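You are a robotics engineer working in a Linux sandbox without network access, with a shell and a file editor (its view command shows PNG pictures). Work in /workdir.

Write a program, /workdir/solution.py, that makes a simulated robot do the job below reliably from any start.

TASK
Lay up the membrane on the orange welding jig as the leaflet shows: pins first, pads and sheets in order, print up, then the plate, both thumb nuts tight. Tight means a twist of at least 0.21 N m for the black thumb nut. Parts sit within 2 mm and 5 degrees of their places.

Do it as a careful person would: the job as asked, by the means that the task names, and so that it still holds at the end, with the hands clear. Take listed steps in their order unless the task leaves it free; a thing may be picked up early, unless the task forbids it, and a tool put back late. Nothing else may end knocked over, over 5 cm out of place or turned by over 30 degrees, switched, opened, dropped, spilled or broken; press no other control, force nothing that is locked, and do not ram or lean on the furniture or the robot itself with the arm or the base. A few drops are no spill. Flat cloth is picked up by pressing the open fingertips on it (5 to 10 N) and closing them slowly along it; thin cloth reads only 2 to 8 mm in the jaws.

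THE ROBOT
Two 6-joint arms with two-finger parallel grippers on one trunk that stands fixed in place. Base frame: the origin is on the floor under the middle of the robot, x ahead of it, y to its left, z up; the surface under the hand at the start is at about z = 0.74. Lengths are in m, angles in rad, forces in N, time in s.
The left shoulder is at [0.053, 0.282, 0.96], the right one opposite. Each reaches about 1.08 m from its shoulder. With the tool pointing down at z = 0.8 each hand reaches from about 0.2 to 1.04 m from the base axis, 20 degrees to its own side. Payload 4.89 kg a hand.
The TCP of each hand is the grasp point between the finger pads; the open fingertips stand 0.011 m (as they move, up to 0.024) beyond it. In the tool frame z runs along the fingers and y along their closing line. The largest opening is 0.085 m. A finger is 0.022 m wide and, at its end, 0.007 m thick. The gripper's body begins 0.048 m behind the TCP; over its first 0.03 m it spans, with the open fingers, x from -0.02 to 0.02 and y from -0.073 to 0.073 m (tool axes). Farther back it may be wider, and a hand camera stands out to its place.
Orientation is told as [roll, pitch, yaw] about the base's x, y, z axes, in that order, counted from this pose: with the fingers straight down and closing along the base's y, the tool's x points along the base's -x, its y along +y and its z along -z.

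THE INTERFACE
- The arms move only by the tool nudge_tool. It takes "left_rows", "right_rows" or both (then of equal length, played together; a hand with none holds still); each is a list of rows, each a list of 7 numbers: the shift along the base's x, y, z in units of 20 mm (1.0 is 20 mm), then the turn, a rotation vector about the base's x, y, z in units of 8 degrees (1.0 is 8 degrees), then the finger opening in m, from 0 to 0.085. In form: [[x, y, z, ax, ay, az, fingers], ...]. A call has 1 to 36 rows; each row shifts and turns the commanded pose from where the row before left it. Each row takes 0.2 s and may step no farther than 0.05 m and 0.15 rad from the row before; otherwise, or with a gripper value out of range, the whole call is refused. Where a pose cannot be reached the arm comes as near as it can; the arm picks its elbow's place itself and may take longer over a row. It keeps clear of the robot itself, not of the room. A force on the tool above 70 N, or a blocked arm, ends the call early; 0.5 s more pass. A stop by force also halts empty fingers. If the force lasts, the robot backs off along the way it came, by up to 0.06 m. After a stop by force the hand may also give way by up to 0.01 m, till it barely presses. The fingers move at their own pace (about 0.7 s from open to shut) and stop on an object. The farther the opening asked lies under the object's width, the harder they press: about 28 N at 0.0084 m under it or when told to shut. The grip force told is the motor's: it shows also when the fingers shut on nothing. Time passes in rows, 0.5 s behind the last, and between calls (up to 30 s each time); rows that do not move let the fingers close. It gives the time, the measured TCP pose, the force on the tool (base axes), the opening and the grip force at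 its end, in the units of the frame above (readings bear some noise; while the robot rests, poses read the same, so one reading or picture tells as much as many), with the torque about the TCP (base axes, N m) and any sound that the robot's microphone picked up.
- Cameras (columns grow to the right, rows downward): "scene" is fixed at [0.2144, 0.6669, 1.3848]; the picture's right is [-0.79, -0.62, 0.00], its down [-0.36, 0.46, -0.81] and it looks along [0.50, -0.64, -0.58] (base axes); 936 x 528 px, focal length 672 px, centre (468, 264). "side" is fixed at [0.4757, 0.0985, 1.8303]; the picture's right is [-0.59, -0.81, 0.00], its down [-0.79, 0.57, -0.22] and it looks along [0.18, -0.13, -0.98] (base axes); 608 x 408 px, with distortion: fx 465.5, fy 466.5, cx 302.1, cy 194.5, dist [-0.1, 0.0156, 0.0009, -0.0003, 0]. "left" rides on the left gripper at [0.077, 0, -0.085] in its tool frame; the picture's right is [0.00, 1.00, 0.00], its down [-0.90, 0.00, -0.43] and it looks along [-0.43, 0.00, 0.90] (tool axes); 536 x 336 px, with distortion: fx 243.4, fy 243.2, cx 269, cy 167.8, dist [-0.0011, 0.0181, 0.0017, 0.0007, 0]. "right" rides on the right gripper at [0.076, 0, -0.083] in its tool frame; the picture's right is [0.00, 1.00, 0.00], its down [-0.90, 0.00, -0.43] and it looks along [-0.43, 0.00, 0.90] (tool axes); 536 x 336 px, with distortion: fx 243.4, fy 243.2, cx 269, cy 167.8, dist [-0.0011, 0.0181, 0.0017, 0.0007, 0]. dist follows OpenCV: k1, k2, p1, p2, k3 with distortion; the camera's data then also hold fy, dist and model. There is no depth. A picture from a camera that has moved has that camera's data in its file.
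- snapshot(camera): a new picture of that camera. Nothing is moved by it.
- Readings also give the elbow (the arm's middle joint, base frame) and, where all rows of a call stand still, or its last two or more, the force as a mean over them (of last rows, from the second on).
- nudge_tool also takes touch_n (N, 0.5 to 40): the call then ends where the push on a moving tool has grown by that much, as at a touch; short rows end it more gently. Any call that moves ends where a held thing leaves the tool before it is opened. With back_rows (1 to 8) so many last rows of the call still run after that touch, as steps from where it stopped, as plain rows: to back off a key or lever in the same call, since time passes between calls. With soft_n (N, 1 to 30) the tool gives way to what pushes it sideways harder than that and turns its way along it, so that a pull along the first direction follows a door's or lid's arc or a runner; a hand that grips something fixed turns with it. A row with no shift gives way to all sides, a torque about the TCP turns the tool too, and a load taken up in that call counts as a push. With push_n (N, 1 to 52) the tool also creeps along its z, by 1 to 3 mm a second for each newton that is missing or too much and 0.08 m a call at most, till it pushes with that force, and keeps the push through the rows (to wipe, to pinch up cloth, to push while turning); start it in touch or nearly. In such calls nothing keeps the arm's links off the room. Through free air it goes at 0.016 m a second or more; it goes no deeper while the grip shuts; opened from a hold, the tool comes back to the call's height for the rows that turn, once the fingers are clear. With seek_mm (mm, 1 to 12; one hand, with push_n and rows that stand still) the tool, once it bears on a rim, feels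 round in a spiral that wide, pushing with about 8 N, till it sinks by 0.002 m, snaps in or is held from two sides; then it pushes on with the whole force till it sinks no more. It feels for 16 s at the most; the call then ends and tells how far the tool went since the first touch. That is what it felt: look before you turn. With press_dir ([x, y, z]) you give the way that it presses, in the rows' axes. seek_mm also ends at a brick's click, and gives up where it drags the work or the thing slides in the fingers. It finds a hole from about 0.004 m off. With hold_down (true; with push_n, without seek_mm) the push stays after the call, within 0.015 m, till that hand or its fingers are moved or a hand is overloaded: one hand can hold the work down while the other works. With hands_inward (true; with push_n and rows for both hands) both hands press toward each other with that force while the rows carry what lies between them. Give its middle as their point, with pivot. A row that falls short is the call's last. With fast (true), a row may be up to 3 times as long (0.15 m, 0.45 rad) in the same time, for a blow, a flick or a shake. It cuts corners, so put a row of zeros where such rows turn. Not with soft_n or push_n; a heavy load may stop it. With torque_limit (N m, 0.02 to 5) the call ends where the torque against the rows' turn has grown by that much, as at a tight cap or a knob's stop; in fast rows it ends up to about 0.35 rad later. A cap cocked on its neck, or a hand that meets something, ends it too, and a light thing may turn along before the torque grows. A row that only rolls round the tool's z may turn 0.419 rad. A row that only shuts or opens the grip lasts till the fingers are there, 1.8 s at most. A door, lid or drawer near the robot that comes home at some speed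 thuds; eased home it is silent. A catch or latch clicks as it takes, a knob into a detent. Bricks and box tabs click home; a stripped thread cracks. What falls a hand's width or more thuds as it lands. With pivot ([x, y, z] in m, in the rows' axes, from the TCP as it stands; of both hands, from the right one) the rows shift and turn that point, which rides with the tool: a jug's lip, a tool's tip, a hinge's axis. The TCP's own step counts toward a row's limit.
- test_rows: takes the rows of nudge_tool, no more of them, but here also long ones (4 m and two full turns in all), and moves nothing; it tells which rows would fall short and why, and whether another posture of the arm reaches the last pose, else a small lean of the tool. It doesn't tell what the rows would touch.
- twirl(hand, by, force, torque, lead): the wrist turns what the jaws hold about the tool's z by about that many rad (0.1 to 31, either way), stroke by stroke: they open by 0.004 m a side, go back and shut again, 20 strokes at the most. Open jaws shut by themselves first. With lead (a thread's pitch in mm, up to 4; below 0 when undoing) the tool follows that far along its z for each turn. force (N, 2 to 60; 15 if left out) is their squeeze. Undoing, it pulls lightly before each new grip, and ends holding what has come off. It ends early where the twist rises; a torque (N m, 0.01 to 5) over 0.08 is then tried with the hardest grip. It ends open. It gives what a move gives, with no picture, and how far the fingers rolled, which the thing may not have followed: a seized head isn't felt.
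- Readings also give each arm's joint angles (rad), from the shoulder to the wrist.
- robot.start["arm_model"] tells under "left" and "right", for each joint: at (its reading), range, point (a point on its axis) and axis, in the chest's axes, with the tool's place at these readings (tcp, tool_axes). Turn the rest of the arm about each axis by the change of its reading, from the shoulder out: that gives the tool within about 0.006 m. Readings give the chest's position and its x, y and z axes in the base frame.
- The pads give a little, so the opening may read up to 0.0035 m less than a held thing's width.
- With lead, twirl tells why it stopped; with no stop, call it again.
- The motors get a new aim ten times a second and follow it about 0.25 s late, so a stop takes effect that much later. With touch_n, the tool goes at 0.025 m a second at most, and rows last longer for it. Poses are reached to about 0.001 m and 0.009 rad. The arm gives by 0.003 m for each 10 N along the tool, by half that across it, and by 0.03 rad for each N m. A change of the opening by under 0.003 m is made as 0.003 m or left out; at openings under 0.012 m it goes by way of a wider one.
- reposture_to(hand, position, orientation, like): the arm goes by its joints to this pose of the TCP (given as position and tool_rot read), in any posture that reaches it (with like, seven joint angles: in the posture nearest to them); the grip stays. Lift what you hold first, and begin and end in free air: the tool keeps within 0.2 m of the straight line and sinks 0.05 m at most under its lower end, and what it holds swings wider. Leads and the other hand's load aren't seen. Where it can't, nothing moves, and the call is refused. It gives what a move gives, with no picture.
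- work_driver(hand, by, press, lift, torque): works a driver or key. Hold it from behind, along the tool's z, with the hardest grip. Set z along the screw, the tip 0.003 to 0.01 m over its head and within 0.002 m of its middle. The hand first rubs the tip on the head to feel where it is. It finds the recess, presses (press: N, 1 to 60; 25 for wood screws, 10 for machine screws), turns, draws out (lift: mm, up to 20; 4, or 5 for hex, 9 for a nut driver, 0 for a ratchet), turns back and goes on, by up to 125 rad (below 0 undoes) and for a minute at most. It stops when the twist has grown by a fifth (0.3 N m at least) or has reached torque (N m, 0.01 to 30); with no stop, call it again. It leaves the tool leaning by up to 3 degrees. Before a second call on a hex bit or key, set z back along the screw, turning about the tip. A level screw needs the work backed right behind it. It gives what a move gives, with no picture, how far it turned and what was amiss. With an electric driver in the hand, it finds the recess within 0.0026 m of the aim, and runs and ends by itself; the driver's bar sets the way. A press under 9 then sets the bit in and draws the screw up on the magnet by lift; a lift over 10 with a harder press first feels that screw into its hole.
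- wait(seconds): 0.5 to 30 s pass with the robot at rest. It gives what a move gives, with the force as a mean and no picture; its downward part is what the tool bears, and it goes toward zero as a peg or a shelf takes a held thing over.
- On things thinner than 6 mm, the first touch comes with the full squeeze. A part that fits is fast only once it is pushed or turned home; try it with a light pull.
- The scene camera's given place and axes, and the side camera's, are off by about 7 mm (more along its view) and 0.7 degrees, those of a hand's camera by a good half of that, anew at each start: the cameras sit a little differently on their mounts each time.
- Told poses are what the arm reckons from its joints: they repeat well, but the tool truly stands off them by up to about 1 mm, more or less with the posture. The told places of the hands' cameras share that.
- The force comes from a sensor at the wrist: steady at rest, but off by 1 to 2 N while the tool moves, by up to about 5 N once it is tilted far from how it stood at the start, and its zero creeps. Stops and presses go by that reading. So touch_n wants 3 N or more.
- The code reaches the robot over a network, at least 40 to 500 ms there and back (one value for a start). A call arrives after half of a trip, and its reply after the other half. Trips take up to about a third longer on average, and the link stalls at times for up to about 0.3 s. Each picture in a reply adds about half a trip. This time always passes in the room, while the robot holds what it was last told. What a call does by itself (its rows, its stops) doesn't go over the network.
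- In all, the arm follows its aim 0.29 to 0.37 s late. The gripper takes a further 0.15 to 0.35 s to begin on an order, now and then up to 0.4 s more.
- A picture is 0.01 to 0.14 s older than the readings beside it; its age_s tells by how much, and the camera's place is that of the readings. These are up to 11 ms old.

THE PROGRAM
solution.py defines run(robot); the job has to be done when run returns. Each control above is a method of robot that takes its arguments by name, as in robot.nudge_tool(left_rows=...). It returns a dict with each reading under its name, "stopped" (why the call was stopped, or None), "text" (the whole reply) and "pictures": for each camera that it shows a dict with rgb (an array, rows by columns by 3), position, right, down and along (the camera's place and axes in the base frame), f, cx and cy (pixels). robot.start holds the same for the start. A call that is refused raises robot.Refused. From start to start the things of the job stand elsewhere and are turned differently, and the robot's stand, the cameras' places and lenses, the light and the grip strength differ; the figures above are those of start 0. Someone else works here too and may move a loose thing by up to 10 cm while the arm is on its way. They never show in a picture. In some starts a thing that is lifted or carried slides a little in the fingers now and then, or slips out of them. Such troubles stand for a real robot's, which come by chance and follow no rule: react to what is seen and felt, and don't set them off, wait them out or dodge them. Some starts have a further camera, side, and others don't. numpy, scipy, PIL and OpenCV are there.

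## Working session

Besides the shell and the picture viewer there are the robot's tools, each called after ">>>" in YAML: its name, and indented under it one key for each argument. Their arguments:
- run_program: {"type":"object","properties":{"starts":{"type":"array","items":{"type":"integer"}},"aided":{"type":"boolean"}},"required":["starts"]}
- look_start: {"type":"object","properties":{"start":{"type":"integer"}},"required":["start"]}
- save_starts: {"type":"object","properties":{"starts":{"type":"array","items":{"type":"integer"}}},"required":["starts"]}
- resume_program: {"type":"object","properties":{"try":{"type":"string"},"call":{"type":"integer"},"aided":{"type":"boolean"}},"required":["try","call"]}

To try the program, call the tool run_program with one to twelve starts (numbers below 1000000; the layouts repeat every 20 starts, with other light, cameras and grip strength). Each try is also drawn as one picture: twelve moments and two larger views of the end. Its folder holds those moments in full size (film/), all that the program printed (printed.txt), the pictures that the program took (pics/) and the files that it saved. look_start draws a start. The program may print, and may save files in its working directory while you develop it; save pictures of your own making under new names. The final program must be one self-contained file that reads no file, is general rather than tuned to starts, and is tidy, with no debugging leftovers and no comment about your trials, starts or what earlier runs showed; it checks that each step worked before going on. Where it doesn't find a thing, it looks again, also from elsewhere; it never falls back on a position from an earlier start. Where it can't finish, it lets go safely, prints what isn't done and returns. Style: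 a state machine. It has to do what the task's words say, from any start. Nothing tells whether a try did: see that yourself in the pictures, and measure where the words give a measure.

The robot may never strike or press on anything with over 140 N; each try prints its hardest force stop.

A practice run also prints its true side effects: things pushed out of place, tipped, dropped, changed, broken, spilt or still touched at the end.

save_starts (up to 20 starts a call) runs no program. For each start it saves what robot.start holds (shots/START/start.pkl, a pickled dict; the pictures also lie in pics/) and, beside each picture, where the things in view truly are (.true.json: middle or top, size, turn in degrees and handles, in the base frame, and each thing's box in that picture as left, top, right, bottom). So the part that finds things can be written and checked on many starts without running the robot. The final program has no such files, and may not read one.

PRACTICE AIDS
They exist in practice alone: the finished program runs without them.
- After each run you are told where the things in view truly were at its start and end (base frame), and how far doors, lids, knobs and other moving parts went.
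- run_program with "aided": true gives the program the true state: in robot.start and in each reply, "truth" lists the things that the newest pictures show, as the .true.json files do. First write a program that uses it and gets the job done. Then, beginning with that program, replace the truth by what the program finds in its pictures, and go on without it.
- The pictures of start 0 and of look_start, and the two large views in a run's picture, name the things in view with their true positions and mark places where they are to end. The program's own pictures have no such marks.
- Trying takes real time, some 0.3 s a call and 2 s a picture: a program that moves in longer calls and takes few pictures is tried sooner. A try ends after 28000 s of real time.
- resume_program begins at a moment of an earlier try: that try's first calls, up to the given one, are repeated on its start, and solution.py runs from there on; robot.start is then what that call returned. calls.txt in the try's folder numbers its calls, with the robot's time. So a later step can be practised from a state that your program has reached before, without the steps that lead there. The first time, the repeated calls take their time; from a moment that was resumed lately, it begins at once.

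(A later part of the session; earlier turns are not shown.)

```bash
cd /workdir && ls && cat dev/build.sh && wc -l dev/src/*.py && cat dev/src/a_head.py dev/src/b_view.py dev/src/c_fit.py
```

```text
__pycache__
dev
pics
runs
shots
solution.py
start0
tmp
truth_all.txt
#!/bin/bash
# dev/build.sh [final]  -> solution.py
cd /workdir
cat dev/src/[a-h]_*.py > solution.py
if [ "$1" != final ]; then
python3 - >> solution.py <<'P'
import re
s=open('/workdir/dev/src/h_job.py').read()
skip={'__init__','run','load','travel','park','use','look_from','grips_part','check_hold','let_go','align','lower_part','feel_in'}
skip|=set(open('/workdir/dev/skip.txt').read().split())
print('\n_STATES=',[n for n in re.findall(r'^    def (\w+)\(self',s,re.M) if n not in skip])
P
cat dev/debug.py >> solution.py
[ -n "$2" ] && cat $2 >> solution.py
fi
python3 -m pyflakes solution.py 2>/dev/null || python3 -m py_compile solution.py
  195 dev/src/a_head.py
   67 dev/src/b_view.py
   92 dev/src/c_fit.py
  293 dev/src/d_find.py
   82 dev/src/e_bench.py
  134 dev/src/f_arm.py
  150 dev/src/g_plan.py
  376 dev/src/h_job.py
 1389 total
"""Lay up the membrane stack on the welding jig.

A state machine (class Job) finds the jig, calibrates both hand cameras on it, surveys the
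bench and then works through the leaflet: three pins, pad, green, yellow, white and blue
sheet, pad, plate and two thumb nuts.  Lengths are in m, angles in rad, forces in N.
"""
from copy import copy
from dataclasses import dataclass

import cv2
import numpy as np
from scipy import ndimage
from scipy.spatial.transform import Rotation

BENCH = 0.74                        # height of the bench as told; refined by touch

# The jig, in its own frame: origin on the bench under its middle, y along the bed.
BASE_SIZE = (0.110, 0.290, 0.012)
BED_SIZE = (0.044, 0.250, 0.028)
BUSHINGS = ((0.0, -0.082), (0.012, 0.082), (-0.012, 0.082))
STUDS = ((0.0, 0.108), (0.0, -0.108))
STUD_SIZE = (0.008, 0.008, 0.059)
SCREWS = ((0.045, 0.135), (-0.045, 0.135), (0.045, -0.135), (-0.045, -0.135))
SCREW_RADIUS = 0.0037
LABEL = (-0.040, 0.0164, 0.121)     # its middle's x, its width and its length
PIN_SEAT = 0.016                    # height of a seated pin's foot

# The parts. Each has its origin in the middle of its underside and lies as it will on the jig.
SIZES = {'pin': (0.010, 0.010, 0.029), 'nut': (0.030, 0.030, 0.017),
         'pad': (0.050, 0.250, 0.003), 'plate': (0.050, 0.250, 0.008),
         'green': (0.050, 0.250, 0.001), 'yellow': (0.050, 0.250, 0.001),
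         'white': (0.050, 0.250, 0.001), 'blue': (0.050, 0.250, 0.001)}
LEAFLET = ('pin', 'pin', 'pin', 'pad', 'green', 'yellow', 'white', 'blue', 'pad', 'plate', 'nut', 'nut')
LAYERS = ('pad', 'green', 'yellow', 'blue', 'white', 'plate')
PIN_TIP_RADIUS, PIN_TAPER, BORE_RADIUS = 0.003, 0.010, 0.004
PIN_HOLE_RADIUS, STUD_HOLE_RADIUS = 0.0056, 0.0052

# What else stands on the bench.
RACK_HEIGHT, RACK_BARS, RACK_OVERHANG = 0.028, (-0.075, 0.0, 0.075), 0.042
HOLDER_SIZE = (0.030, 0.126, 0.010)
BOARD_SIZE, BOARD_SLOPE = (0.330, 0.420, 0.004), 0.95       # the leaflet's sloping board

# Colours as log(red / green) and log(blue / green).
HUES = {'mat': (-0.42, -0.18), 'grey': (0.0, -0.02), 'jig': (0.60, -0.33), 'pad': (0.80, -0.20),
        'green': (-0.83, -0.30), 'yellow': (0.15, -0.94), 'blue': (-0.65, 0.55)}

UP = np.array([0.0, 0.0, 1.0])
FINGERS_DOWN = np.diag([-1.0, 1.0, -1.0])
WIDE_OPEN, FINGER_WIDTH = 0.085, 0.022


class Trouble(Exception):
    """A step did not work."""


# ---------------------------------------------------------------- geometry

def turn(vector):
    return Rotation.from_rotvec(vector).as_matrix()


def turn_vector(matrix):
    return Rotation.from_matrix(matrix).as_rotvec()


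def unit(vector):
    return vector / np.linalg.norm(vector, axis=-1, keepdims=True)


def wrap(angle, period=2 * np.pi):
    return (angle + period / 2) % period - period / 2


class Pose:
    """A place p and axes R; calling it maps points from its own frame."""

    def __init__(self, p=(0, 0, 0), R=None):
        self.p = np.array(p, float)
        self.R = np.eye(3) if R is None else R

    @classmethod
    def flat(cls, x, y, z, yaw=0.0):
        return cls((x, y, z), turn(yaw * UP))

    def __call__(self, points):
        return np.asarray(points, float) @ self.R.T + self.p

    def __mul__(self, other):
        return Pose(self(other.p), self.R @ other.R)

    def inverse(self):
        return Pose(-self.R.T @ self.p, self.R.T)

    def shifted(self, shift):
        return Pose(self.p + shift, self.R)

    def nudged(self, step):
        """Shifted by step[:3] and turned by step[3:], both in its own axes."""
        return self * Pose(step[:3], turn(step[3:6]))

    @property
    def yaw(self):
        return np.arctan2(-self.R[0, 1], self.R[1, 1])

    @property
    def tilt(self):
        return np.arccos(np.clip(self.R[2, 2], -1, 1))


def tool_axes(yaw, lean=(0.0, 0.0)):
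    """Fingers down, turned by yaw, then leaned by a level rotation vector."""
    return turn([lean[0], lean[1], 0.0]) @ turn(yaw * UP) @ FINGERS_DOWN


def split_axes(R):
    """The inverse of tool_axes: [yaw, lean x, lean y]."""
    axis = np.cross(-UP, R[:, 2])
    sine = np.linalg.norm(axis)
    lean = axis * (np.arctan2(sine, -R[2, 2]) / sine) if sine > 1e-9 else np.zeros(3)
    return np.array([Pose(R=turn(-lean) @ R).yaw, lean[0], lean[1]])


def corners(x, y, z):
    return np.array([(a, b, c) for a in x for b in y for c in z], float)


@dataclass(eq=False)
class Box:
    """A box that stands on the origin of its pose: a part, or something to keep clear of."""
    kind: str
    pose: Pose
    size: tuple = None
    placed: bool = False

    def __post_init__(self):
        self.size = np.array(SIZES[self.kind] if self.size is None else self.size, float)

    @property
    def middle(self):
        return self.pose(self.size * UP / 2)

    @property
    def lying(self):
        return self.pose.tilt > np.pi / 4

    def corners(self, margin=0.0):
        x, y, z = self.size / (2, 2, 1) + margin
        return self.pose(corners((-x, x), (-y, y), (0.0, z)))

    def covers(self, points, margin=0.0):
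        """Whether points lie over it."""
        outline = self.pose.inverse()(np.asarray(points) * (1, 1, 0) + self.middle * UP)
        return np.all(abs(outline - self.size * UP / 2) < self.size / 2 + margin, -1)


def fingertip(opening):
    """How far the fingertips stand beyond the TCP."""
    return np.interp(opening, [0.01, 0.02, 0.03, 0.05, 0.066, 0.085],
                     [0.0243, 0.0241, 0.0237, 0.0211, 0.0172, 0.011])


def hand_pieces(opening):
    """The gripper as convex pieces in the tool frame, each given by 8 corners."""
    tip, y = fingertip(opening), opening / 2

    def piece(near, far):
        return np.vstack([corners((-x, x), ys, (z,)) for x, ys, z in (near, far)])

    finger = [piece((0.011, (y, y + 0.007), tip), (0.011, (y, y + 0.008), tip - 0.038)),
              piece((0.008, (y, y + 0.011), tip - 0.007), (0.008, (y, y + 0.018), tip - 0.036)),
              piece((0.015, (y + 0.002, y + 0.018), tip - 0.036),
                    (0.020, (0.6 * y, y + 0.036), tip - 0.062)),
              piece((0.020, (0.6 * y, y + 0.036), tip - 0.062), (0.020, (0.0, 0.070), -0.078))]
    palm = piece((0.020, (-0.03, 0.03), -0.048), (0.038, (-0.04, 0.04), -0.078))
    return np.array(finger + [p * (1, -1, 1) for p in finger] + [palm])


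UPPER_HAND = np.array([corners((0.030, 0.100), (-0.030, 0.030), (-0.125, -0.066)),      # the camera
                       corners((-0.045, 0.045), (-0.050, 0.050), (-0.140, -0.078)),
                       corners((-0.060, 0.060), (-0.060, 0.060), (-0.300, -0.140))])


def hand_solids(tool, opening):
    return tool(np.vstack([hand_pieces(opening), UPPER_HAND]))


def gaps(solids, axes, boxes):
    """For each box, at least how far it is from convex solids whose edges run near these axes."""
    own = np.array([box.pose.R.T for box in boxes])
    crossed = np.cross(own[:, :, None], axes.T).reshape(-1, 9, 3)
    lines = unit(np.concatenate([own, np.broadcast_to(axes.T, own.shape), crossed + 1e-6 * UP], 1))
    middle = np.einsum('blk,bk->bl', lines, [box.middle for box in boxes])
    half = np.einsum('blk,bk->bl', abs(lines @ own.transpose(0, 2, 1)), [box.size / 2 for box in boxes])
    along = (solids @ lines.reshape(-1, 3).T).reshape(*solids.shape[:2], *middle.shape) - middle
    return (np.maximum(along.min(1), -along.max(1)) - half).max(2).min(0)


# ---------------------------------------------------------------- pictures

class View:
    """A picture from a hand camera, with the correction of that camera's mounting."""

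    def __init__(self, picture, tool, opening, mounting):
        self.rgb = picture['rgb'].astype(np.float32)
        u, _, vt = np.linalg.svd(np.array([picture[k] for k in ('right', 'down', 'along')]).T)
        self.told = Pose(picture['position'], u @ vt)
        self.focal = np.array([picture['f'], picture.get('fy', picture['f'])])
        self.centre = np.array([picture['cx'], picture['cy']])
        self.dist = np.array(picture.get('dist', np.zeros(5)), float)
        self.tool, self.opening = tool, opening
        self.remount(mounting)

    def remount(self, mounting):
        self.camera = self.told.nudged(mounting)
        self.clear = np.zeros(self.rgb.shape[:2], np.float32)
        self.clear[3:-1, 1:-1] = 1
        for piece in hand_pieces(self.opening):
            self.cover(self.clear, self.tool(piece))
        self.clear = cv2.erode(self.clear, np.ones((5, 5), np.uint8))

    def nudged(self, change):
        other = copy(self)
        other.camera = self.camera.nudged(change)
        return other

    def without(self, boxes):
        """The same view, blind wherever one of the boxes shows."""
        other = copy(self)
        other.clear = self.clear.copy()
        for box in boxes:
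            self.cover(other.clear, box.corners(0.001))
        return other

    def project(self, points):
        q = (np.asarray(points, float) - self.camera.p) @ self.camera.R
        depth = np.maximum(q[..., 2], 1e-3)
        x, y = np.clip(q[..., 0] / depth, -9, 9), np.clip(q[..., 1] / depth, -9, 9)
        r2 = np.minimum(x * x + y * y, 2.0)
        k1, k2, p1, p2, k3 = self.dist
        gain = 1 + r2 * (k1 + r2 * (k2 + r2 * k3))
        return self.centre + self.focal * np.stack(
            [x * gain + 2 * p1 * x * y + p2 * (r2 + 2 * x * x),
             y * gain + 2 * p2 * x * y + p1 * (r2 + 2 * y * y)], -1)

    def shows(self, point):
        sight = point - self.camera.p
        steep = np.hypot(*sight[:2]) < -sight[2]
        return steep and self.sample(self.clear, self.project([[point]]))[0, 0] > 0.99

    def cover(self, mask, points):
        """Strike a convex solid, as far as it is in front of the camera, out of a mask."""
        between = (points + np.linspace(0, 1, 12)[:, None, None, None] * (points[:, None] - points)).reshape(-1, 3)
        q = (between - self.camera.p) @ self.camera.R
        between = between[np.hypot(q[:, 0], q[:, 1]) < 4 * q[:, 2]]
        if len(between):
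            cv2.fillConvexPoly(mask, cv2.convexHull(np.round(self.project(between)).astype(np.int32)), 0)

    @staticmethod
    def sample(image, pixels):
        """Values of an image at a two-dimensional array of pixel places."""
        pixels = pixels.astype(np.float32)
        return cv2.remap(image, pixels[..., 0], pixels[..., 1], cv2.INTER_LINEAR)


# ---------------------------------------------------------------- fitting outlines to pictures
# An outline is an array of rows [point, tangent]; seen from above, its inside lies on the left.

def ring(x, y, z, radius, count=14):
    angle = np.arange(count) * 2 * np.pi / count
    c, s, zero = np.cos(angle), np.sin(angle), np.zeros(count)
    return np.stack([x + radius * c, y + radius * s, z + zero, -s, c, zero], -1)


def rectangle(x, y, z, width, length, step=0.004):
    rows = []
    for tx, ty in ((0, 1), (-1, 0), (0, -1), (1, 0)):
        half = (length if ty else width) / 2 - 0.003
        for along in np.linspace(-half, half, int(2 * half / step) + 2):
            rows.append([x + ty * width / 2 + tx * along, y - tx * length / 2 + ty * along, z, tx, ty, 0])
    return np.array(rows)


def hole(outline):
    return outline * (1, 1, 1, -1, -1, -1)


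def sharp_edges(outline, eye, depth):
    """Those top edges of a solid that show no side face, of this depth, to the eye."""
    sight = eye - outline[:, :3]
    return outline[depth * np.sum(sight * np.cross(outline[:, 3:], UP), 1) < 0.0004 * sight[:, 2]]


def trace(view, away, outline, pose, reach):
    """Look for an edge within reach pixels of each point of an outline.

    The image away grows across the edge; with three channels, it is about zero inside.
    """
    at = view.project(pose(outline[:, :3]))
    along = unit(view.project(pose(outline[:, :3] + 1e-4 * outline[:, 3:])) - at + 1e-9)
    out = along[:, ::-1] * (-1, 1)
    steps = np.arange(-reach - 2, reach + 2.1, 0.5)
    lines = at[:, None] + steps[:, None] * out[:, None]
    profile = sum(view.sample(away, lines + k * along[:, None]) for k in (-1, 0, 1)) / 3
    rise = ndimage.gaussian_filter1d(profile, 1.5, axis=1, order=1, mode='nearest')
    if away.ndim == 3:
        beyond = np.minimum(np.arange(len(steps)) + 4, len(steps) - 1)
        rise = np.sum(rise * unit(profile[:, beyond] + 1e-3), -1)
    nearness = (abs(steps) <= reach) / (1 + 0.5 * (steps / reach) ** 2)
    best = np.clip(np.argmax(rise * nearness, 1), 1, len(steps) - 2)
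    before, peak, after = (rise[np.arange(len(best)), best + k] for k in (-1, 0, 1))
    offset = steps[best] + np.clip((before - after) / np.minimum(before + after - 2 * peak, -1e-9), -2, 2) / 4
    seen = view.sample(view.clear, lines).min(1) > 0.99
    strength = np.where(seen & (peak > 0.9 * np.maximum(before, after)), np.clip(peak / 4 - 0.2, 0, 1), 0)
    return at + offset[:, None] * out, out, strength, seen


@dataclass
class Fit:
    pose: Pose
    mounting: np.ndarray        # what the cameras have to be nudged by
    share: float                # how much of the outline in view lies on an edge
    count: int                  # how many of its points do


def fit_outline(sights, pose, spread, mounting_spread=(0,) * 6, reaches=(5, 3, 2, 2), bleed=0.05):
    """Fit a pose to sights: each is a view, an image as trace takes it, and an outline.

    The spreads tell how far the pose (in its own axes) and the cameras may be off, and bleed by
    how many pixels all edges may seem grown or shrunk.
    """
    spread = np.r_[spread, mounting_spread, bleed]
    free = np.flatnonzero(spread)
    change = np.zeros(13)

    def misses(change):
        moved = pose.nudged(change[:6])
        return change[12] + np.concatenate([
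            np.sum((view.nudged(change[6:12]).project(moved(outline[:, :3])) - place) * out, 1)
            for (view, _, outline), (place, out, _, _) in zip(sights, edges)])

    for reach in reaches:
        edges = [trace(view.nudged(change[6:12]), away, outline, pose.nudged(change[:6]), reach)
                 for view, away, outline in sights]
        strength = np.concatenate([edge[2] for edge in edges])
        start, miss = change.copy(), misses(change)
        slopes = np.array([(misses(change + 1e-3 * spread * np.eye(13)[k]) - miss) * 1e3 for k in free])
        for scale in reach * np.array([1, 0.7, 0.5, 0.35, 0.3, 0.3]):
            left = miss + (change - start)[free] / spread[free] @ slopes
            weighted = slopes * strength / (1 + (left / scale) ** 2) ** 2
            pull = weighted @ left + change[free] / spread[free]
            change[free] -= np.linalg.solve(weighted @ slopes.T + np.eye(len(free)), pull) * spread[free]
    good = int(np.sum((abs(misses(change)) < 0.8) & (strength > 0.2)))
    seen = sum(edge[3].sum() for edge in edges)
    return Fit(pose.nudged(change[:6]), change[6:12], good / max(seen, 1), good)
```

```bash
cd /workdir && cat dev/src/d_find.py
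```

```text
# ---------------------------------------------------------------- finding things

def colour_evidence(rgb, name):
    """From -1 to 1: whether the hue is nearer to this one than to any other."""
    log = np.log(rgb + 4)
    red, blue = log[..., 0] - log[..., 1], log[..., 2] - log[..., 1]
    kin = ('jig', 'pad') if name in ('jig', 'pad') else (name,)
    distance = {key: np.hypot(red - hue[0], blue - hue[1]) for key, hue in HUES.items()}
    own = np.min([distance.pop(key) for key in kin], 0)
    return np.clip((np.min(list(distance.values()), 0) - own) / 0.2, -1, 1)


def light_evidence(rgb):
    return np.minimum(colour_evidence(rgb, 'grey'), np.clip((rgb[..., 0] - 80) / 20, -1, 1))


def layer_evidence(rgb, kind):
    if kind in ('white', 'plate'):
        return light_evidence(rgb)
    if kind == 'green':     # in glare its hue comes close to the mat's
        return np.maximum(colour_evidence(rgb, kind), np.clip((rgb[..., 1] - rgb[..., 0] - 65) / 15, -1, 1))
    return colour_evidence(rgb, kind)


def dark_evidence(rgb):
    return np.minimum(colour_evidence(rgb, 'grey'), np.clip((130 - rgb[..., 0]) / 30, -1, 1))


def within(x, y, width, length):
    return (abs(x) < width / 2) & (abs(y) < length / 2)


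def framed(x, y, width, length, margin):
    """A pattern that asks for evidence inside a rectangle and for none around it."""
    return 2.0 * within(x, y, width, length) - within(x, y, width + 2 * margin, length + 2 * margin)


class Chart:
    """A level grid over an area (middle and half sides) on which views are merged and searched."""

    def __init__(self, area, z, cell):
        self.cell = cell
        axes = [middle + np.arange(-half, half, cell) for middle, half in zip(*area)]
        self.points = np.stack(np.meshgrid(*axes, [z], indexing='ij'), -1)[:, :, 0]

    def merge(self, views, measure):
        """The mean of measure(rgb) over the views, near ones first, and how many see each cell."""
        total, weights, count = np.zeros((3, *self.points.shape[:2]), np.float32)
        for view in views:
            sight = self.points - view.camera.p
            near = np.hypot(sight[..., 0], sight[..., 1]) < -1.6 * sight[..., 2]
            if near.any():
                part = ndimage.find_objects(near.astype(int))[0]
                pixels = view.project(self.points[part])
                seen = near[part] & (view.sample(view.clear, pixels) > 0.99)
                weight = seen / np.sum(sight[part] ** 2, -1) ** 2
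                rgb = np.where(seen[..., None], view.sample(view.rgb, pixels), np.float32(255))
                total[part] += weight * measure(rgb)
                weights[part] += weight
                count[part] += seen
        return total / np.maximum(weights, 1e-6), count

    def search(self, evidence, pattern, size, yaws, least, allowed=True):
        """Poses at which the evidence matches pattern(x, y), the best first, each with its score."""
        steps = np.arange(-int(size / self.cell), int(size / self.cell) + 1) * self.cell
        x, y = np.meshgrid(steps, steps, indexing='ij')
        best, angle = np.zeros((2, *evidence.shape), np.float32)
        for yaw in yaws:
            c, s = np.cos(yaw), np.sin(yaw)
            kernel = pattern(c * x + s * y, c * y - s * x).astype(np.float32)
            for side in (kernel > 0, kernel < 0):
                kernel[side] /= 2 * abs(kernel[side].sum())
            score = cv2.filter2D(evidence, -1, kernel, borderType=cv2.BORDER_CONSTANT) * allowed
            angle[score > best] = yaw
            best = np.maximum(best, score)
        while best.max() > least:
            cell = np.unravel_index(np.argmax(best), best.shape)
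            yield Pose.flat(*self.points[cell], angle[cell]), best[cell]
            best[np.linalg.norm(self.points - self.points[cell], axis=-1) < min(size, 0.04)] = 0

    def outside(self, boxes, margin=0.0):
        covered = np.zeros(self.points.shape[:2], np.uint8)
        for box in boxes:
            cells = (box.corners(margin) - self.points[0, 0])[:, 1::-1] / self.cell
            cv2.fillConvexPoly(covered, cv2.convexHull(np.round(cells).astype(np.int32)), 1)
        return covered == 0


ALL_ROUND = np.radians(np.arange(-180, 180, 4))


def find_jig(views, area, bench):
    def pattern(x, y):
        return framed(x, y, *BASE_SIZE[:2], 0.016) - 4.0 * within(x - LABEL[0], y, *LABEL[1:])

    chart = Chart(area, bench + BASE_SIZE[2], 0.003)
    evidence, _ = chart.merge(views, lambda rgb: colour_evidence(rgb, 'jig'))
    for pose, _ in chart.search(evidence, pattern, 0.18, ALL_ROUND, 0.5):
        return pose.shifted(-BASE_SIZE[2] * UP)
    return None


def fit_jig(views, pose):
    """The jig's pose together with the mounting of the camera that took the views."""
    top = BASE_SIZE[2]
    marks = [hole(rectangle(LABEL[0], 0, top, *LABEL[1:]))]
    marks += [hole(ring(x, y, top + 0.0005, SCREW_RADIUS, 10)) for x, y in SCREWS]
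    edges = rectangle(0, 0, top, *BASE_SIZE[:2])
    sights = [(view, view.rgb[..., 1] - view.rgb[..., 0],
               np.vstack([sharp_edges(edges, pose.inverse()(view.camera.p), top), *marks])) for view in views]
    return fit_outline(sights, pose, (0.01, 0.01, 0, 0, 0, 0.05), (0.004,) * 3 + (0.01,) * 3,
                       reaches=(20, 14, 8, 4, 2, 2))


def find_holder(views, area, bench):
    chart = Chart(area, bench + HOLDER_SIZE[2], 0.0015)
    evidence, _ = chart.merge(views, dark_evidence)
    yaws = np.radians(np.arange(-90, 90, 2))
    for pose, _ in chart.search(evidence, lambda x, y: framed(x, y, *HOLDER_SIZE[:2], 0.008), 0.08, yaws, 0.5):
        return [Box('holder', pose.shifted(-HOLDER_SIZE[2] * UP), HOLDER_SIZE)]
    return []


def find_leaflet(views, area, bench):
    """The leaflet's board, found by its foot, with its stand and the wall behind it."""
    width = BOARD_SIZE[1]

    def pattern(x, y):
        ends = within(x - 0.004, abs(y) - width / 2 - 0.015, 0.016, 0.030)
        return 1.0 * within(x - 0.006, y, 0.012, width) - within(x + 0.005, y, 0.010, width) - 4.0 * ends

    chart = Chart(area, bench + 0.002, 0.002)
    evidence, _ = chart.merge(views, light_evidence)
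    for foot, _ in chart.search(evidence, pattern, 0.25, np.radians(np.arange(-30, 30, 0.75)), 0.55):
        slope = foot * Pose(R=turn((0, -BOARD_SLOPE, 0)))
        return [Box('leaflet', slope * Pose((BOARD_SIZE[0] / 2, 0, -BOARD_SIZE[2])), BOARD_SIZE),
                Box('leaflet', foot * Pose((0.145, 0, 0)), (0.10, width, 0.13)),
                Box('wall', Pose(foot.p + (0.26, 0, 0)), (0.10, 2.0, 1.0))]
    return []


def layer_outline(kind):
    width, length, top = SIZES[kind]
    holes = [ring(x, y, top, PIN_HOLE_RADIUS) for x, y in BUSHINGS]
    holes += [ring(x, y, top, STUD_HOLE_RADIUS) for x, y in STUDS]
    return np.vstack([rectangle(0, 0, top, width, length), hole(np.vstack(holes))])


def fit_layer(views, kind, pose, spread, reaches=(5, 3, 2, 2)):
    """Fit a sheet, a pad or the plate by where its own colour ends."""
    width, length, top = SIZES[kind]
    plain = pose([[(x, y, top) for x in (-0.018, -0.012, 0.012, 0.018) for y in np.arange(-0.12, 0.121, 0.005)
                   if kind in ('pad', 'plate') or abs(y) > 0.09]])
    sights, colours = [], []
    for view in views:
        pixels = view.project(plain)
        colours.append(view.sample(view.rgb, pixels)[view.sample(view.clear, pixels) > 0.99])
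    for view, own in zip(views, colours):
        if len(own) > 8:
            outline = sharp_edges(layer_outline(kind), pose.inverse()(view.camera.p), top)
            sights.append((view, view.rgb - np.median(own, 0), outline))
    return fit_outline(sights, pose, spread, reaches=reaches, bleed=0.3) if sights else Fit(pose, None, 0.0, 0)


def find_layers(views, area, bench, kind, known):
    """Layers of one kind, other than the known things."""
    width, length, thickness = SIZES[kind]

    def pattern(x, y):
        holes = sum(np.hypot(x - a, y - b) < 0.005 for a, b in BUSHINGS + STUDS)
        printed = within(x, y, width - 0.008, 0.145) & (kind not in ('pad', 'plate'))
        return framed(x, y, width, length, 0.008) - 4.0 * holes - printed

    rest = bench + (0.0 if kind == 'plate' else RACK_HEIGHT)
    chart = Chart(area, rest + thickness, 0.002)
    evidence, _ = chart.merge(views, lambda rgb: layer_evidence(rgb, kind))
    found = []
    for pose, _ in chart.search(evidence, pattern, 0.14, ALL_ROUND, 0.45, chart.outside(known, -0.005)):
        spread = (0.004, 0.004, 0.004, 0.01, 0.002, 0.04)
        fits = [fit_layer(views, kind, pose.nudged((0, 0, -thickness, 0, 0, end)), spread, (8, 5, 3, 2, 2))
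                for end in (0, np.pi)]
        fit = max(fits, key=lambda fit: fit.count)
        new = all(not other.covers(fit.pose.p) for other in found)
        if new and fit.share > 0.5 and fit.count > 40 and abs(fit.pose.p[2] - rest) < 0.006:
            found.append(Box(kind, fit.pose))
    return found


def greenness(rgb):
    return (rgb[..., 1] - rgb[..., 0]) / (rgb[..., 1] + rgb[..., 0] + 6)


def fit_nut(views, pose, spread, reaches=(5, 3, 2, 2)):
    """Fit a nut by its rim and its dark bore."""
    radius, height = SIZES['nut'][0] / 2, SIZES['nut'][2]
    top = pose(ring(0, 0, height, 0.6 * radius)[None, :, :3])
    sights = []
    for view in views:
        rim = sharp_edges(ring(0, 0, height, radius - 0.0005, 36), pose.inverse()(view.camera.p), 0.003)
        own = np.median(view.sample(view.rgb, view.project(top)), 1)
        sights += [(view, (view.rgb - own) * 150 / (own.mean() + 20), rim),
                   (view, 60 * np.log(view.rgb.mean(-1) + 6), ring(0, 0, height, BORE_RADIUS))]
    return fit_outline(sights, pose, spread, reaches=reaches, bleed=0.2)


def find_nuts(views, area, bench, known):
    """Nuts show as grey discs on the mat."""
    radius, height = SIZES['nut'][0] / 2, SIZES['nut'][2]

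    def pattern(x, y):
        r = np.hypot(x, y)
        return 1.0 * (r < radius - 0.002) - (abs(r - radius - 0.007) < 0.004)

    chart = Chart(area, bench + height, 0.0015)
    views = [view.without(known) for view in views]
    evidence, _ = chart.merge(views, lambda rgb: np.clip(1 - 12 * greenness(rgb), -1, 1))
    found = []
    for pose, score in chart.search(evidence, pattern, 0.03, [0.0], 0.4):
        fit = fit_nut(views, pose.shifted(-height * UP), (0.003, 0.003, 0.001, 0, 0, 0))
        if score + fit.share > 0.95 and fit.count > 12:
            found.append(Box('nut', fit.pose))
    return found


def slender(rgb, cell):
    """From 0 to 2: how much redder than its surroundings a thing no wider than a pin is."""
    red = cv2.GaussianBlur(np.log(rgb[..., 0] + 8), None, 0.001 / cell)
    disc = cv2.getStructuringElement(cv2.MORPH_ELLIPSE, (int(0.012 / cell) | 1,) * 2)
    return np.minimum(5 * cv2.morphologyEx(red, cv2.MORPH_TOPHAT, disc), 2)


def fit_pin(views, pose, spread, reaches=(4, 2)):
    """Fit a standing pin by the flat of its tip."""
    tip = ring(0, 0, SIZES['pin'][2], PIN_TIP_RADIUS)
    for reach in reaches:
        middle = pose(tip[None, :, :3] * (0.3, 0.3, 1))
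        sights = [(view, view.rgb - view.sample(view.rgb, view.project(middle)).mean(1), tip) for view in views]
        fit = fit_outline(sights, pose, spread, reaches=(reach, 2), bleed=0.2)
        pose = fit.pose
    return fit


def find_standing_pins(views, area, bench, known):
    """Pins mirror the mat, but all views show a light spot at the height of their tips."""
    length = SIZES['pin'][2]

    def pattern(x, y):
        r = np.hypot(x, y)
        return 1.0 * (r < PIN_TIP_RADIUS) - (abs(r - 0.008) < 0.002)

    chart = Chart(area, bench + length + 0.001, 0.001)
    evidence, count = chart.merge(views, lambda rgb: slender(rgb, chart.cell))
    found = []
    for pose, score in chart.search(evidence, pattern, 0.012, [0.0], 0.45, chart.outside(known, 0.004) & (count > 1)):
        fit = fit_pin(views, pose.shifted(-length * UP), (0.002, 0.002, 0.002, 0, 0, 0))
        if score + fit.share > 1.12:
            found.append(Box('pin', fit.pose))
    return found


def find_lying_pins(views, area, bench, known):
    width, _, length = SIZES['pin']

    def pattern(x, y):
        around = 1.0 * within(x, y, length + 0.011, 0.020) - within(x, y, length + 0.003, 0.012)
        return within(x, y, length - 0.003, 0.005) - around

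    views = [view.without(known) for view in views]
    chart = Chart(area, bench + 0.7 * width, 0.001)
    evidence, _ = chart.merge(views, lambda rgb: slender(rgb, chart.cell))
    found = []
    for pose, _ in chart.search(evidence, pattern, 0.024, np.radians(np.arange(0, 180, 7.5)), 0.62):
        found.append(Box('pin', fit_lying_pin(views, pose.shifted(-0.2 * width * UP))))
    return found


def fit_lying_pin(views, middle):
    """The pose of a pin that lies along the x axis of middle, with its tip at the narrower end."""
    width, _, length = SIZES['pin']

    def pattern(x, y):
        half = np.interp(x, (length / 2 - PIN_TAPER, length / 2), (width / 2, PIN_TIP_RADIUS - 0.0005))
        return 2.0 * ((abs(x) < length / 2) & (abs(y) < half)) - within(x, y, length + 0.006, width + 0.006)

    chart = Chart((middle.p[:2], (0.025, 0.025)), middle.p[2], 0.0004)
    evidence, _ = chart.merge(views, lambda rgb: np.clip(2 - 16 * greenness(rgb), -1, 1))
    yaws = middle.yaw + np.radians(np.r_[-10:11:2, 170:191:2])
    near = np.linalg.norm(chart.points - middle.p, axis=-1) < 0.004
    for middle, _ in chart.search(evidence, pattern, 0.02, yaws, 0.0, near):
        break
    return middle * Pose((-length / 2, 0, 0), turn((0, np.pi / 2, 0)))
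```

```bash
cd /workdir && cat dev/src/e_bench.py dev/src/f_arm.py
```

```text
class Bench:
    """What is known of the bench: the fixed things and the parts, each as a Box."""

    def __init__(self, jig):
        self.jig, self.height = jig, jig.p[2]
        self.fixed = [Box('jig', jig, BASE_SIZE), Box('jig', jig, BED_SIZE)]
        self.fixed += [Box('stud', jig * Pose((x, y, 0)), STUD_SIZE) for x, y in STUDS]
        self.parts = []
        self.whole = (jig.p[:2] + (0.075, 0), (0.345, 0.44))

    def boxes(self, *but):
        """Everything but these boxes and kinds."""
        return [box for box in self.fixed + self.parts if box not in but and box.kind not in but]

    def of_kind(self, kind):
        return [box for box in self.fixed + self.parts if box.kind == kind and not box.placed]

    def survey(self, views):
        """Find anew everything that is not on the jig yet."""
        if not self.of_kind('leaflet'):
            self.fixed += find_leaflet(views, self.whole, self.height)
        if not self.of_kind('holder'):
            self.fixed += find_holder(views, (self.jig.p[:2], (0.25, 0.25)), self.height)
        placed = [part.kind for part in self.parts if part.placed]
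        for kind in LAYERS:
            if placed.count(kind) < LEAFLET.count(kind):
                self.refresh(views, self.whole, kind)
        if not placed:
            self.add_racks()
        for kind in ('nut', 'pin'):
            if placed.count(kind) < LEAFLET.count(kind):
                self.refresh(views, self.whole, kind)

    def add_racks(self):
        """A rack stands under each row of sheets: three bars on two low rails."""
        self.fixed = [box for box in self.fixed if box.kind != 'rack']
        left = [part for part in self.parts if part.kind in LAYERS and part.kind != 'plate']
        while left:
            row = [part for part in left if abs(left[0].pose.inverse()(part.pose.p)[1]) < 0.1]
            left = [part for part in left if part not in row]
            middle = np.mean([part.pose.p for part in row], 0)
            frame = Pose.flat(*middle[:2], self.height, row[0].pose.yaw)
            half = max(abs(frame.inverse()(part.pose.p)[0]) for part in row) + RACK_OVERHANG
            self.fixed += [Box('rack', frame * Pose((0, y, 0)), (2 * half, 0.015, RACK_HEIGHT)) for y in RACK_BARS]
            self.fixed += [Box('rack', frame * Pose((x * (half - 0.008), 0, 0)), (0.017, 0.16, 0.005)) for x in (-1, 1)]

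    def refresh(self, views, area, kind):
        """Replace the loose parts of a kind by those that the views show in an area."""
        old = self.of_kind(kind)
        known = self.boxes(*old)
        if kind == 'pin':
            found = find_standing_pins(views, area, self.height, self.boxes('holder', *old))
            found += find_lying_pins(views, area, self.height, known + found)
        elif kind == 'nut':
            found = find_nuts(views, area, self.height, known)
        else:
            found = find_layers(views, area, self.height, kind, [box for box in known if box.kind != 'rack'])
        for part in old:
            inside = np.all(abs(part.middle[:2] - area[0]) < np.subtract(area[1], 0.015))
            seen = sum(view.shows(part.middle) for view in views) > 1
            if inside and seen or any(np.linalg.norm(new.middle - part.middle) < 0.012 for new in found):
                self.parts.remove(part)
        self.parts += found

    def seats(self, kind):
        """The free places for a part of this kind, as points in the jig's frame."""
        placed = [part for part in self.parts if part.placed]
        stack = BED_SIZE[2] + sum(part.size[2] for part in placed if part.kind in LAYERS)
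        if kind in LAYERS:
            return [np.array([0, 0, stack])]
        points = [np.r_[xy, PIN_SEAT] for xy in BUSHINGS] if kind == 'pin' else [np.r_[xy, stack] for xy in STUDS]
        return [point for point in points
                if not any(part.kind == kind and part.covers(self.jig(point)) for part in placed)]

    def spots(self, part):
        """Free places on the bench in front of the jig, where either hand gets at a part."""
        points = [self.jig.p + (x, y, 0) for x in (-0.13, -0.16, -0.11, -0.19) for y in (0, 0.04, -0.04, 0.08, -0.08)]
        boxes = self.boxes(part)
        room = [min(gaps(Box(part.kind, Pose(point)).corners()[None], np.eye(3), boxes).min(), 0.05) for point in points]
        return [points[k] for k in np.argsort(-np.round(room, 2), kind='stable')[:5] if room[k] > 0.008]


# ---------------------------------------------------------------- the arms

class Link:
    """Calls the robot and keeps its latest readings."""

    def __init__(self, robot):
        self.robot = robot
        self.reply = robot.start

    def call(self, control, **arguments):
        try:
            reply = getattr(self.robot, control)(**arguments)
        except self.robot.Refused as refusal:
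            raise Trouble(f'{control} was refused: {refusal}')
        if 'time_s' in reply:
            self.reply = reply
        return reply


class Arm:
    """One arm: its readings, its reach, its moves and its camera."""

    def __init__(self, link, name):
        self.link, self.name = link, name
        self.side = 1 if name == 'left' else -1
        self.opening = min(self.width, WIDE_OPEN)
        self.mounting = np.zeros(6)
        self.jig = None                 # the jig's pose as this arm reckons it
        start = link.robot.start
        model = start['arm_model'][name]
        point, across = np.array(model['point']), np.array(model['axis'][1])
        in_plane = point - np.outer(point @ across, across)
        self.shoulder = np.array(start['chest position']) + point[0]
        self.stretch = sum(np.linalg.norm(in_plane[a] - in_plane[b]) for a, b in ((3, 1), (4, 3)))
        self.offset = (point[6] - point[0]) @ across
        self.hand = (model['tcp'] - point[5]) @ model['tool_axes'][2]
        self.wrist = np.sqrt(np.sum((model['tcp'] - point[5]) ** 2) - self.hand ** 2)

    def reading(self, what):
        return np.array(self.link.reply[f'{self.name}_{what}'], float)

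    @property
    def pose(self):
        R = Rotation.from_euler('xyz', self.reading('tool_rot')).as_matrix() @ FINGERS_DOWN
        return Pose(self.reading('position'), R)

    @property
    def width(self):
        return float(self.reading('gripper_width'))

    def posture(self, tool):
        """With the tool at this pose: the reach to spare, the arm's heading and the wrist's roll."""
        wrist = tool.p - self.hand * tool.R[:, 2] - self.shoulder
        radius = max(np.hypot(*wrist[:2]), abs(self.offset) + 1e-3)
        heading = np.arctan2(wrist[1], wrist[0]) - np.arcsin(self.offset / radius)
        across = np.array([-np.sin(heading), np.cos(heading), 0.0])
        ahead = unit(np.cross(tool.R[:, 2], across))
        spare = self.stretch - np.linalg.norm(wrist - self.offset * across - self.wrist * ahead)
        return spare, heading, np.arctan2(-ahead @ tool.R[:, 1], -ahead @ tool.R[:, 0])

    def reaches(self, tool):
        spare, _, roll = self.posture(tool)
        return spare > 0.013 and abs(roll) < 2.9

    def leaning_out(self, tool, pivot):
        """The pose, leaned about a point by as much as it takes to reach it."""
        axis = np.cross(unit((pivot - self.shoulder) * (1, 1, 0)), UP)
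        for lean in np.arange(0, 0.9, 0.05):
            leaned = Pose(pivot, turn(lean * axis)) * tool.shifted(-pivot)
            if self.posture(leaned)[0] > 0.014:
                break
        return leaned

    def path(self, poses, step):
        """Poses from one to the next in straight lines, with the wrist inside its range."""
        path = [poses[0]]
        for start, goal in zip(poses, poses[1:]):
            a, b = split_axes(start.R), split_axes(goal.R)
            for angles, pose in ((a, start), (b, goal)):
                heading = self.posture(pose)[1]
                angles[0] = heading + wrap(angles[0] - heading)
            turning = abs(b[0] - a[0]) + np.linalg.norm(b[1:] - a[1:])
            count = int(np.ceil(max(np.linalg.norm(goal.p - start.p) / step, turning / 0.145) - 0.01))
            for share in np.arange(1, count + 1) / max(count, 1):
                angles = a + share * (b - a)
                path.append(Pose(start.p + share * (goal.p - start.p), tool_axes(angles[0], angles[1:])))
        return path

    def move(self, *poses, opening=None, step=0.04, rest=0, **options):
        """Go through poses and rest for some rows; returns why it was stopped, or None."""
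        if opening is not None:
            self.opening = float(np.clip(opening, 0.0, WIDE_OPEN))
        path = self.path([self.pose, *poses], step)
        path += [path[-1]] * rest
        for first in range(0, len(path) - 1, 36):
            part = path[first:first + 37]
            rows = [[*((b.p - a.p) / 0.02).tolist(),
                     *(turn_vector(b.R @ a.R.T) / np.radians(8)).tolist(), self.opening]
                    for a, b in zip(part, part[1:])]
            stopped = self.link.call('nudge_tool', **{f'{self.name}_rows': rows}, **options)['stopped']
            if stopped:
                return stopped
        return None

    def go(self, *poses, **options):
        """A move through free air."""
        stopped = self.move(*poses, rest=1, **options)
        if stopped:
            raise Trouble(f'the {self.name} arm was {stopped}')

    def settle(self, goal, slack=0.0003):
        """Go to a pose nearby, and correct until the readings agree with it."""
        for gain in (1.0, 0.7, 0.7, 0.6, 0.5, 0.0):
            pose = self.pose
            shift, turning = goal.p - pose.p, turn_vector(goal.R @ pose.R.T)
            if max(np.linalg.norm(shift), 0.1 * np.linalg.norm(turning)) < (slack if gain else 0.002):
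                return
            self.go(Pose(pose.p + gain * shift, turn(gain * turning) @ pose.R))
        raise Trouble(f'the {self.name} arm does not reach its aim')

    def lower(self, z, touch=4.0):
        """Go straight down to a height, or to a touch; returns how far above that height it ended."""
        pose = self.pose
        self.move(pose.shifted((z - pose.p[2]) * UP), step=0.003, rest=1, touch_n=touch)
        return self.pose.p[2] - z

    def jaws(self, opening):
        self.move(opening=opening, rest=3)

    def look(self):
        picture = self.link.call('snapshot', camera=self.name)['pictures'][self.name]
        return View(picture, self.pose, self.width, self.mounting)
```

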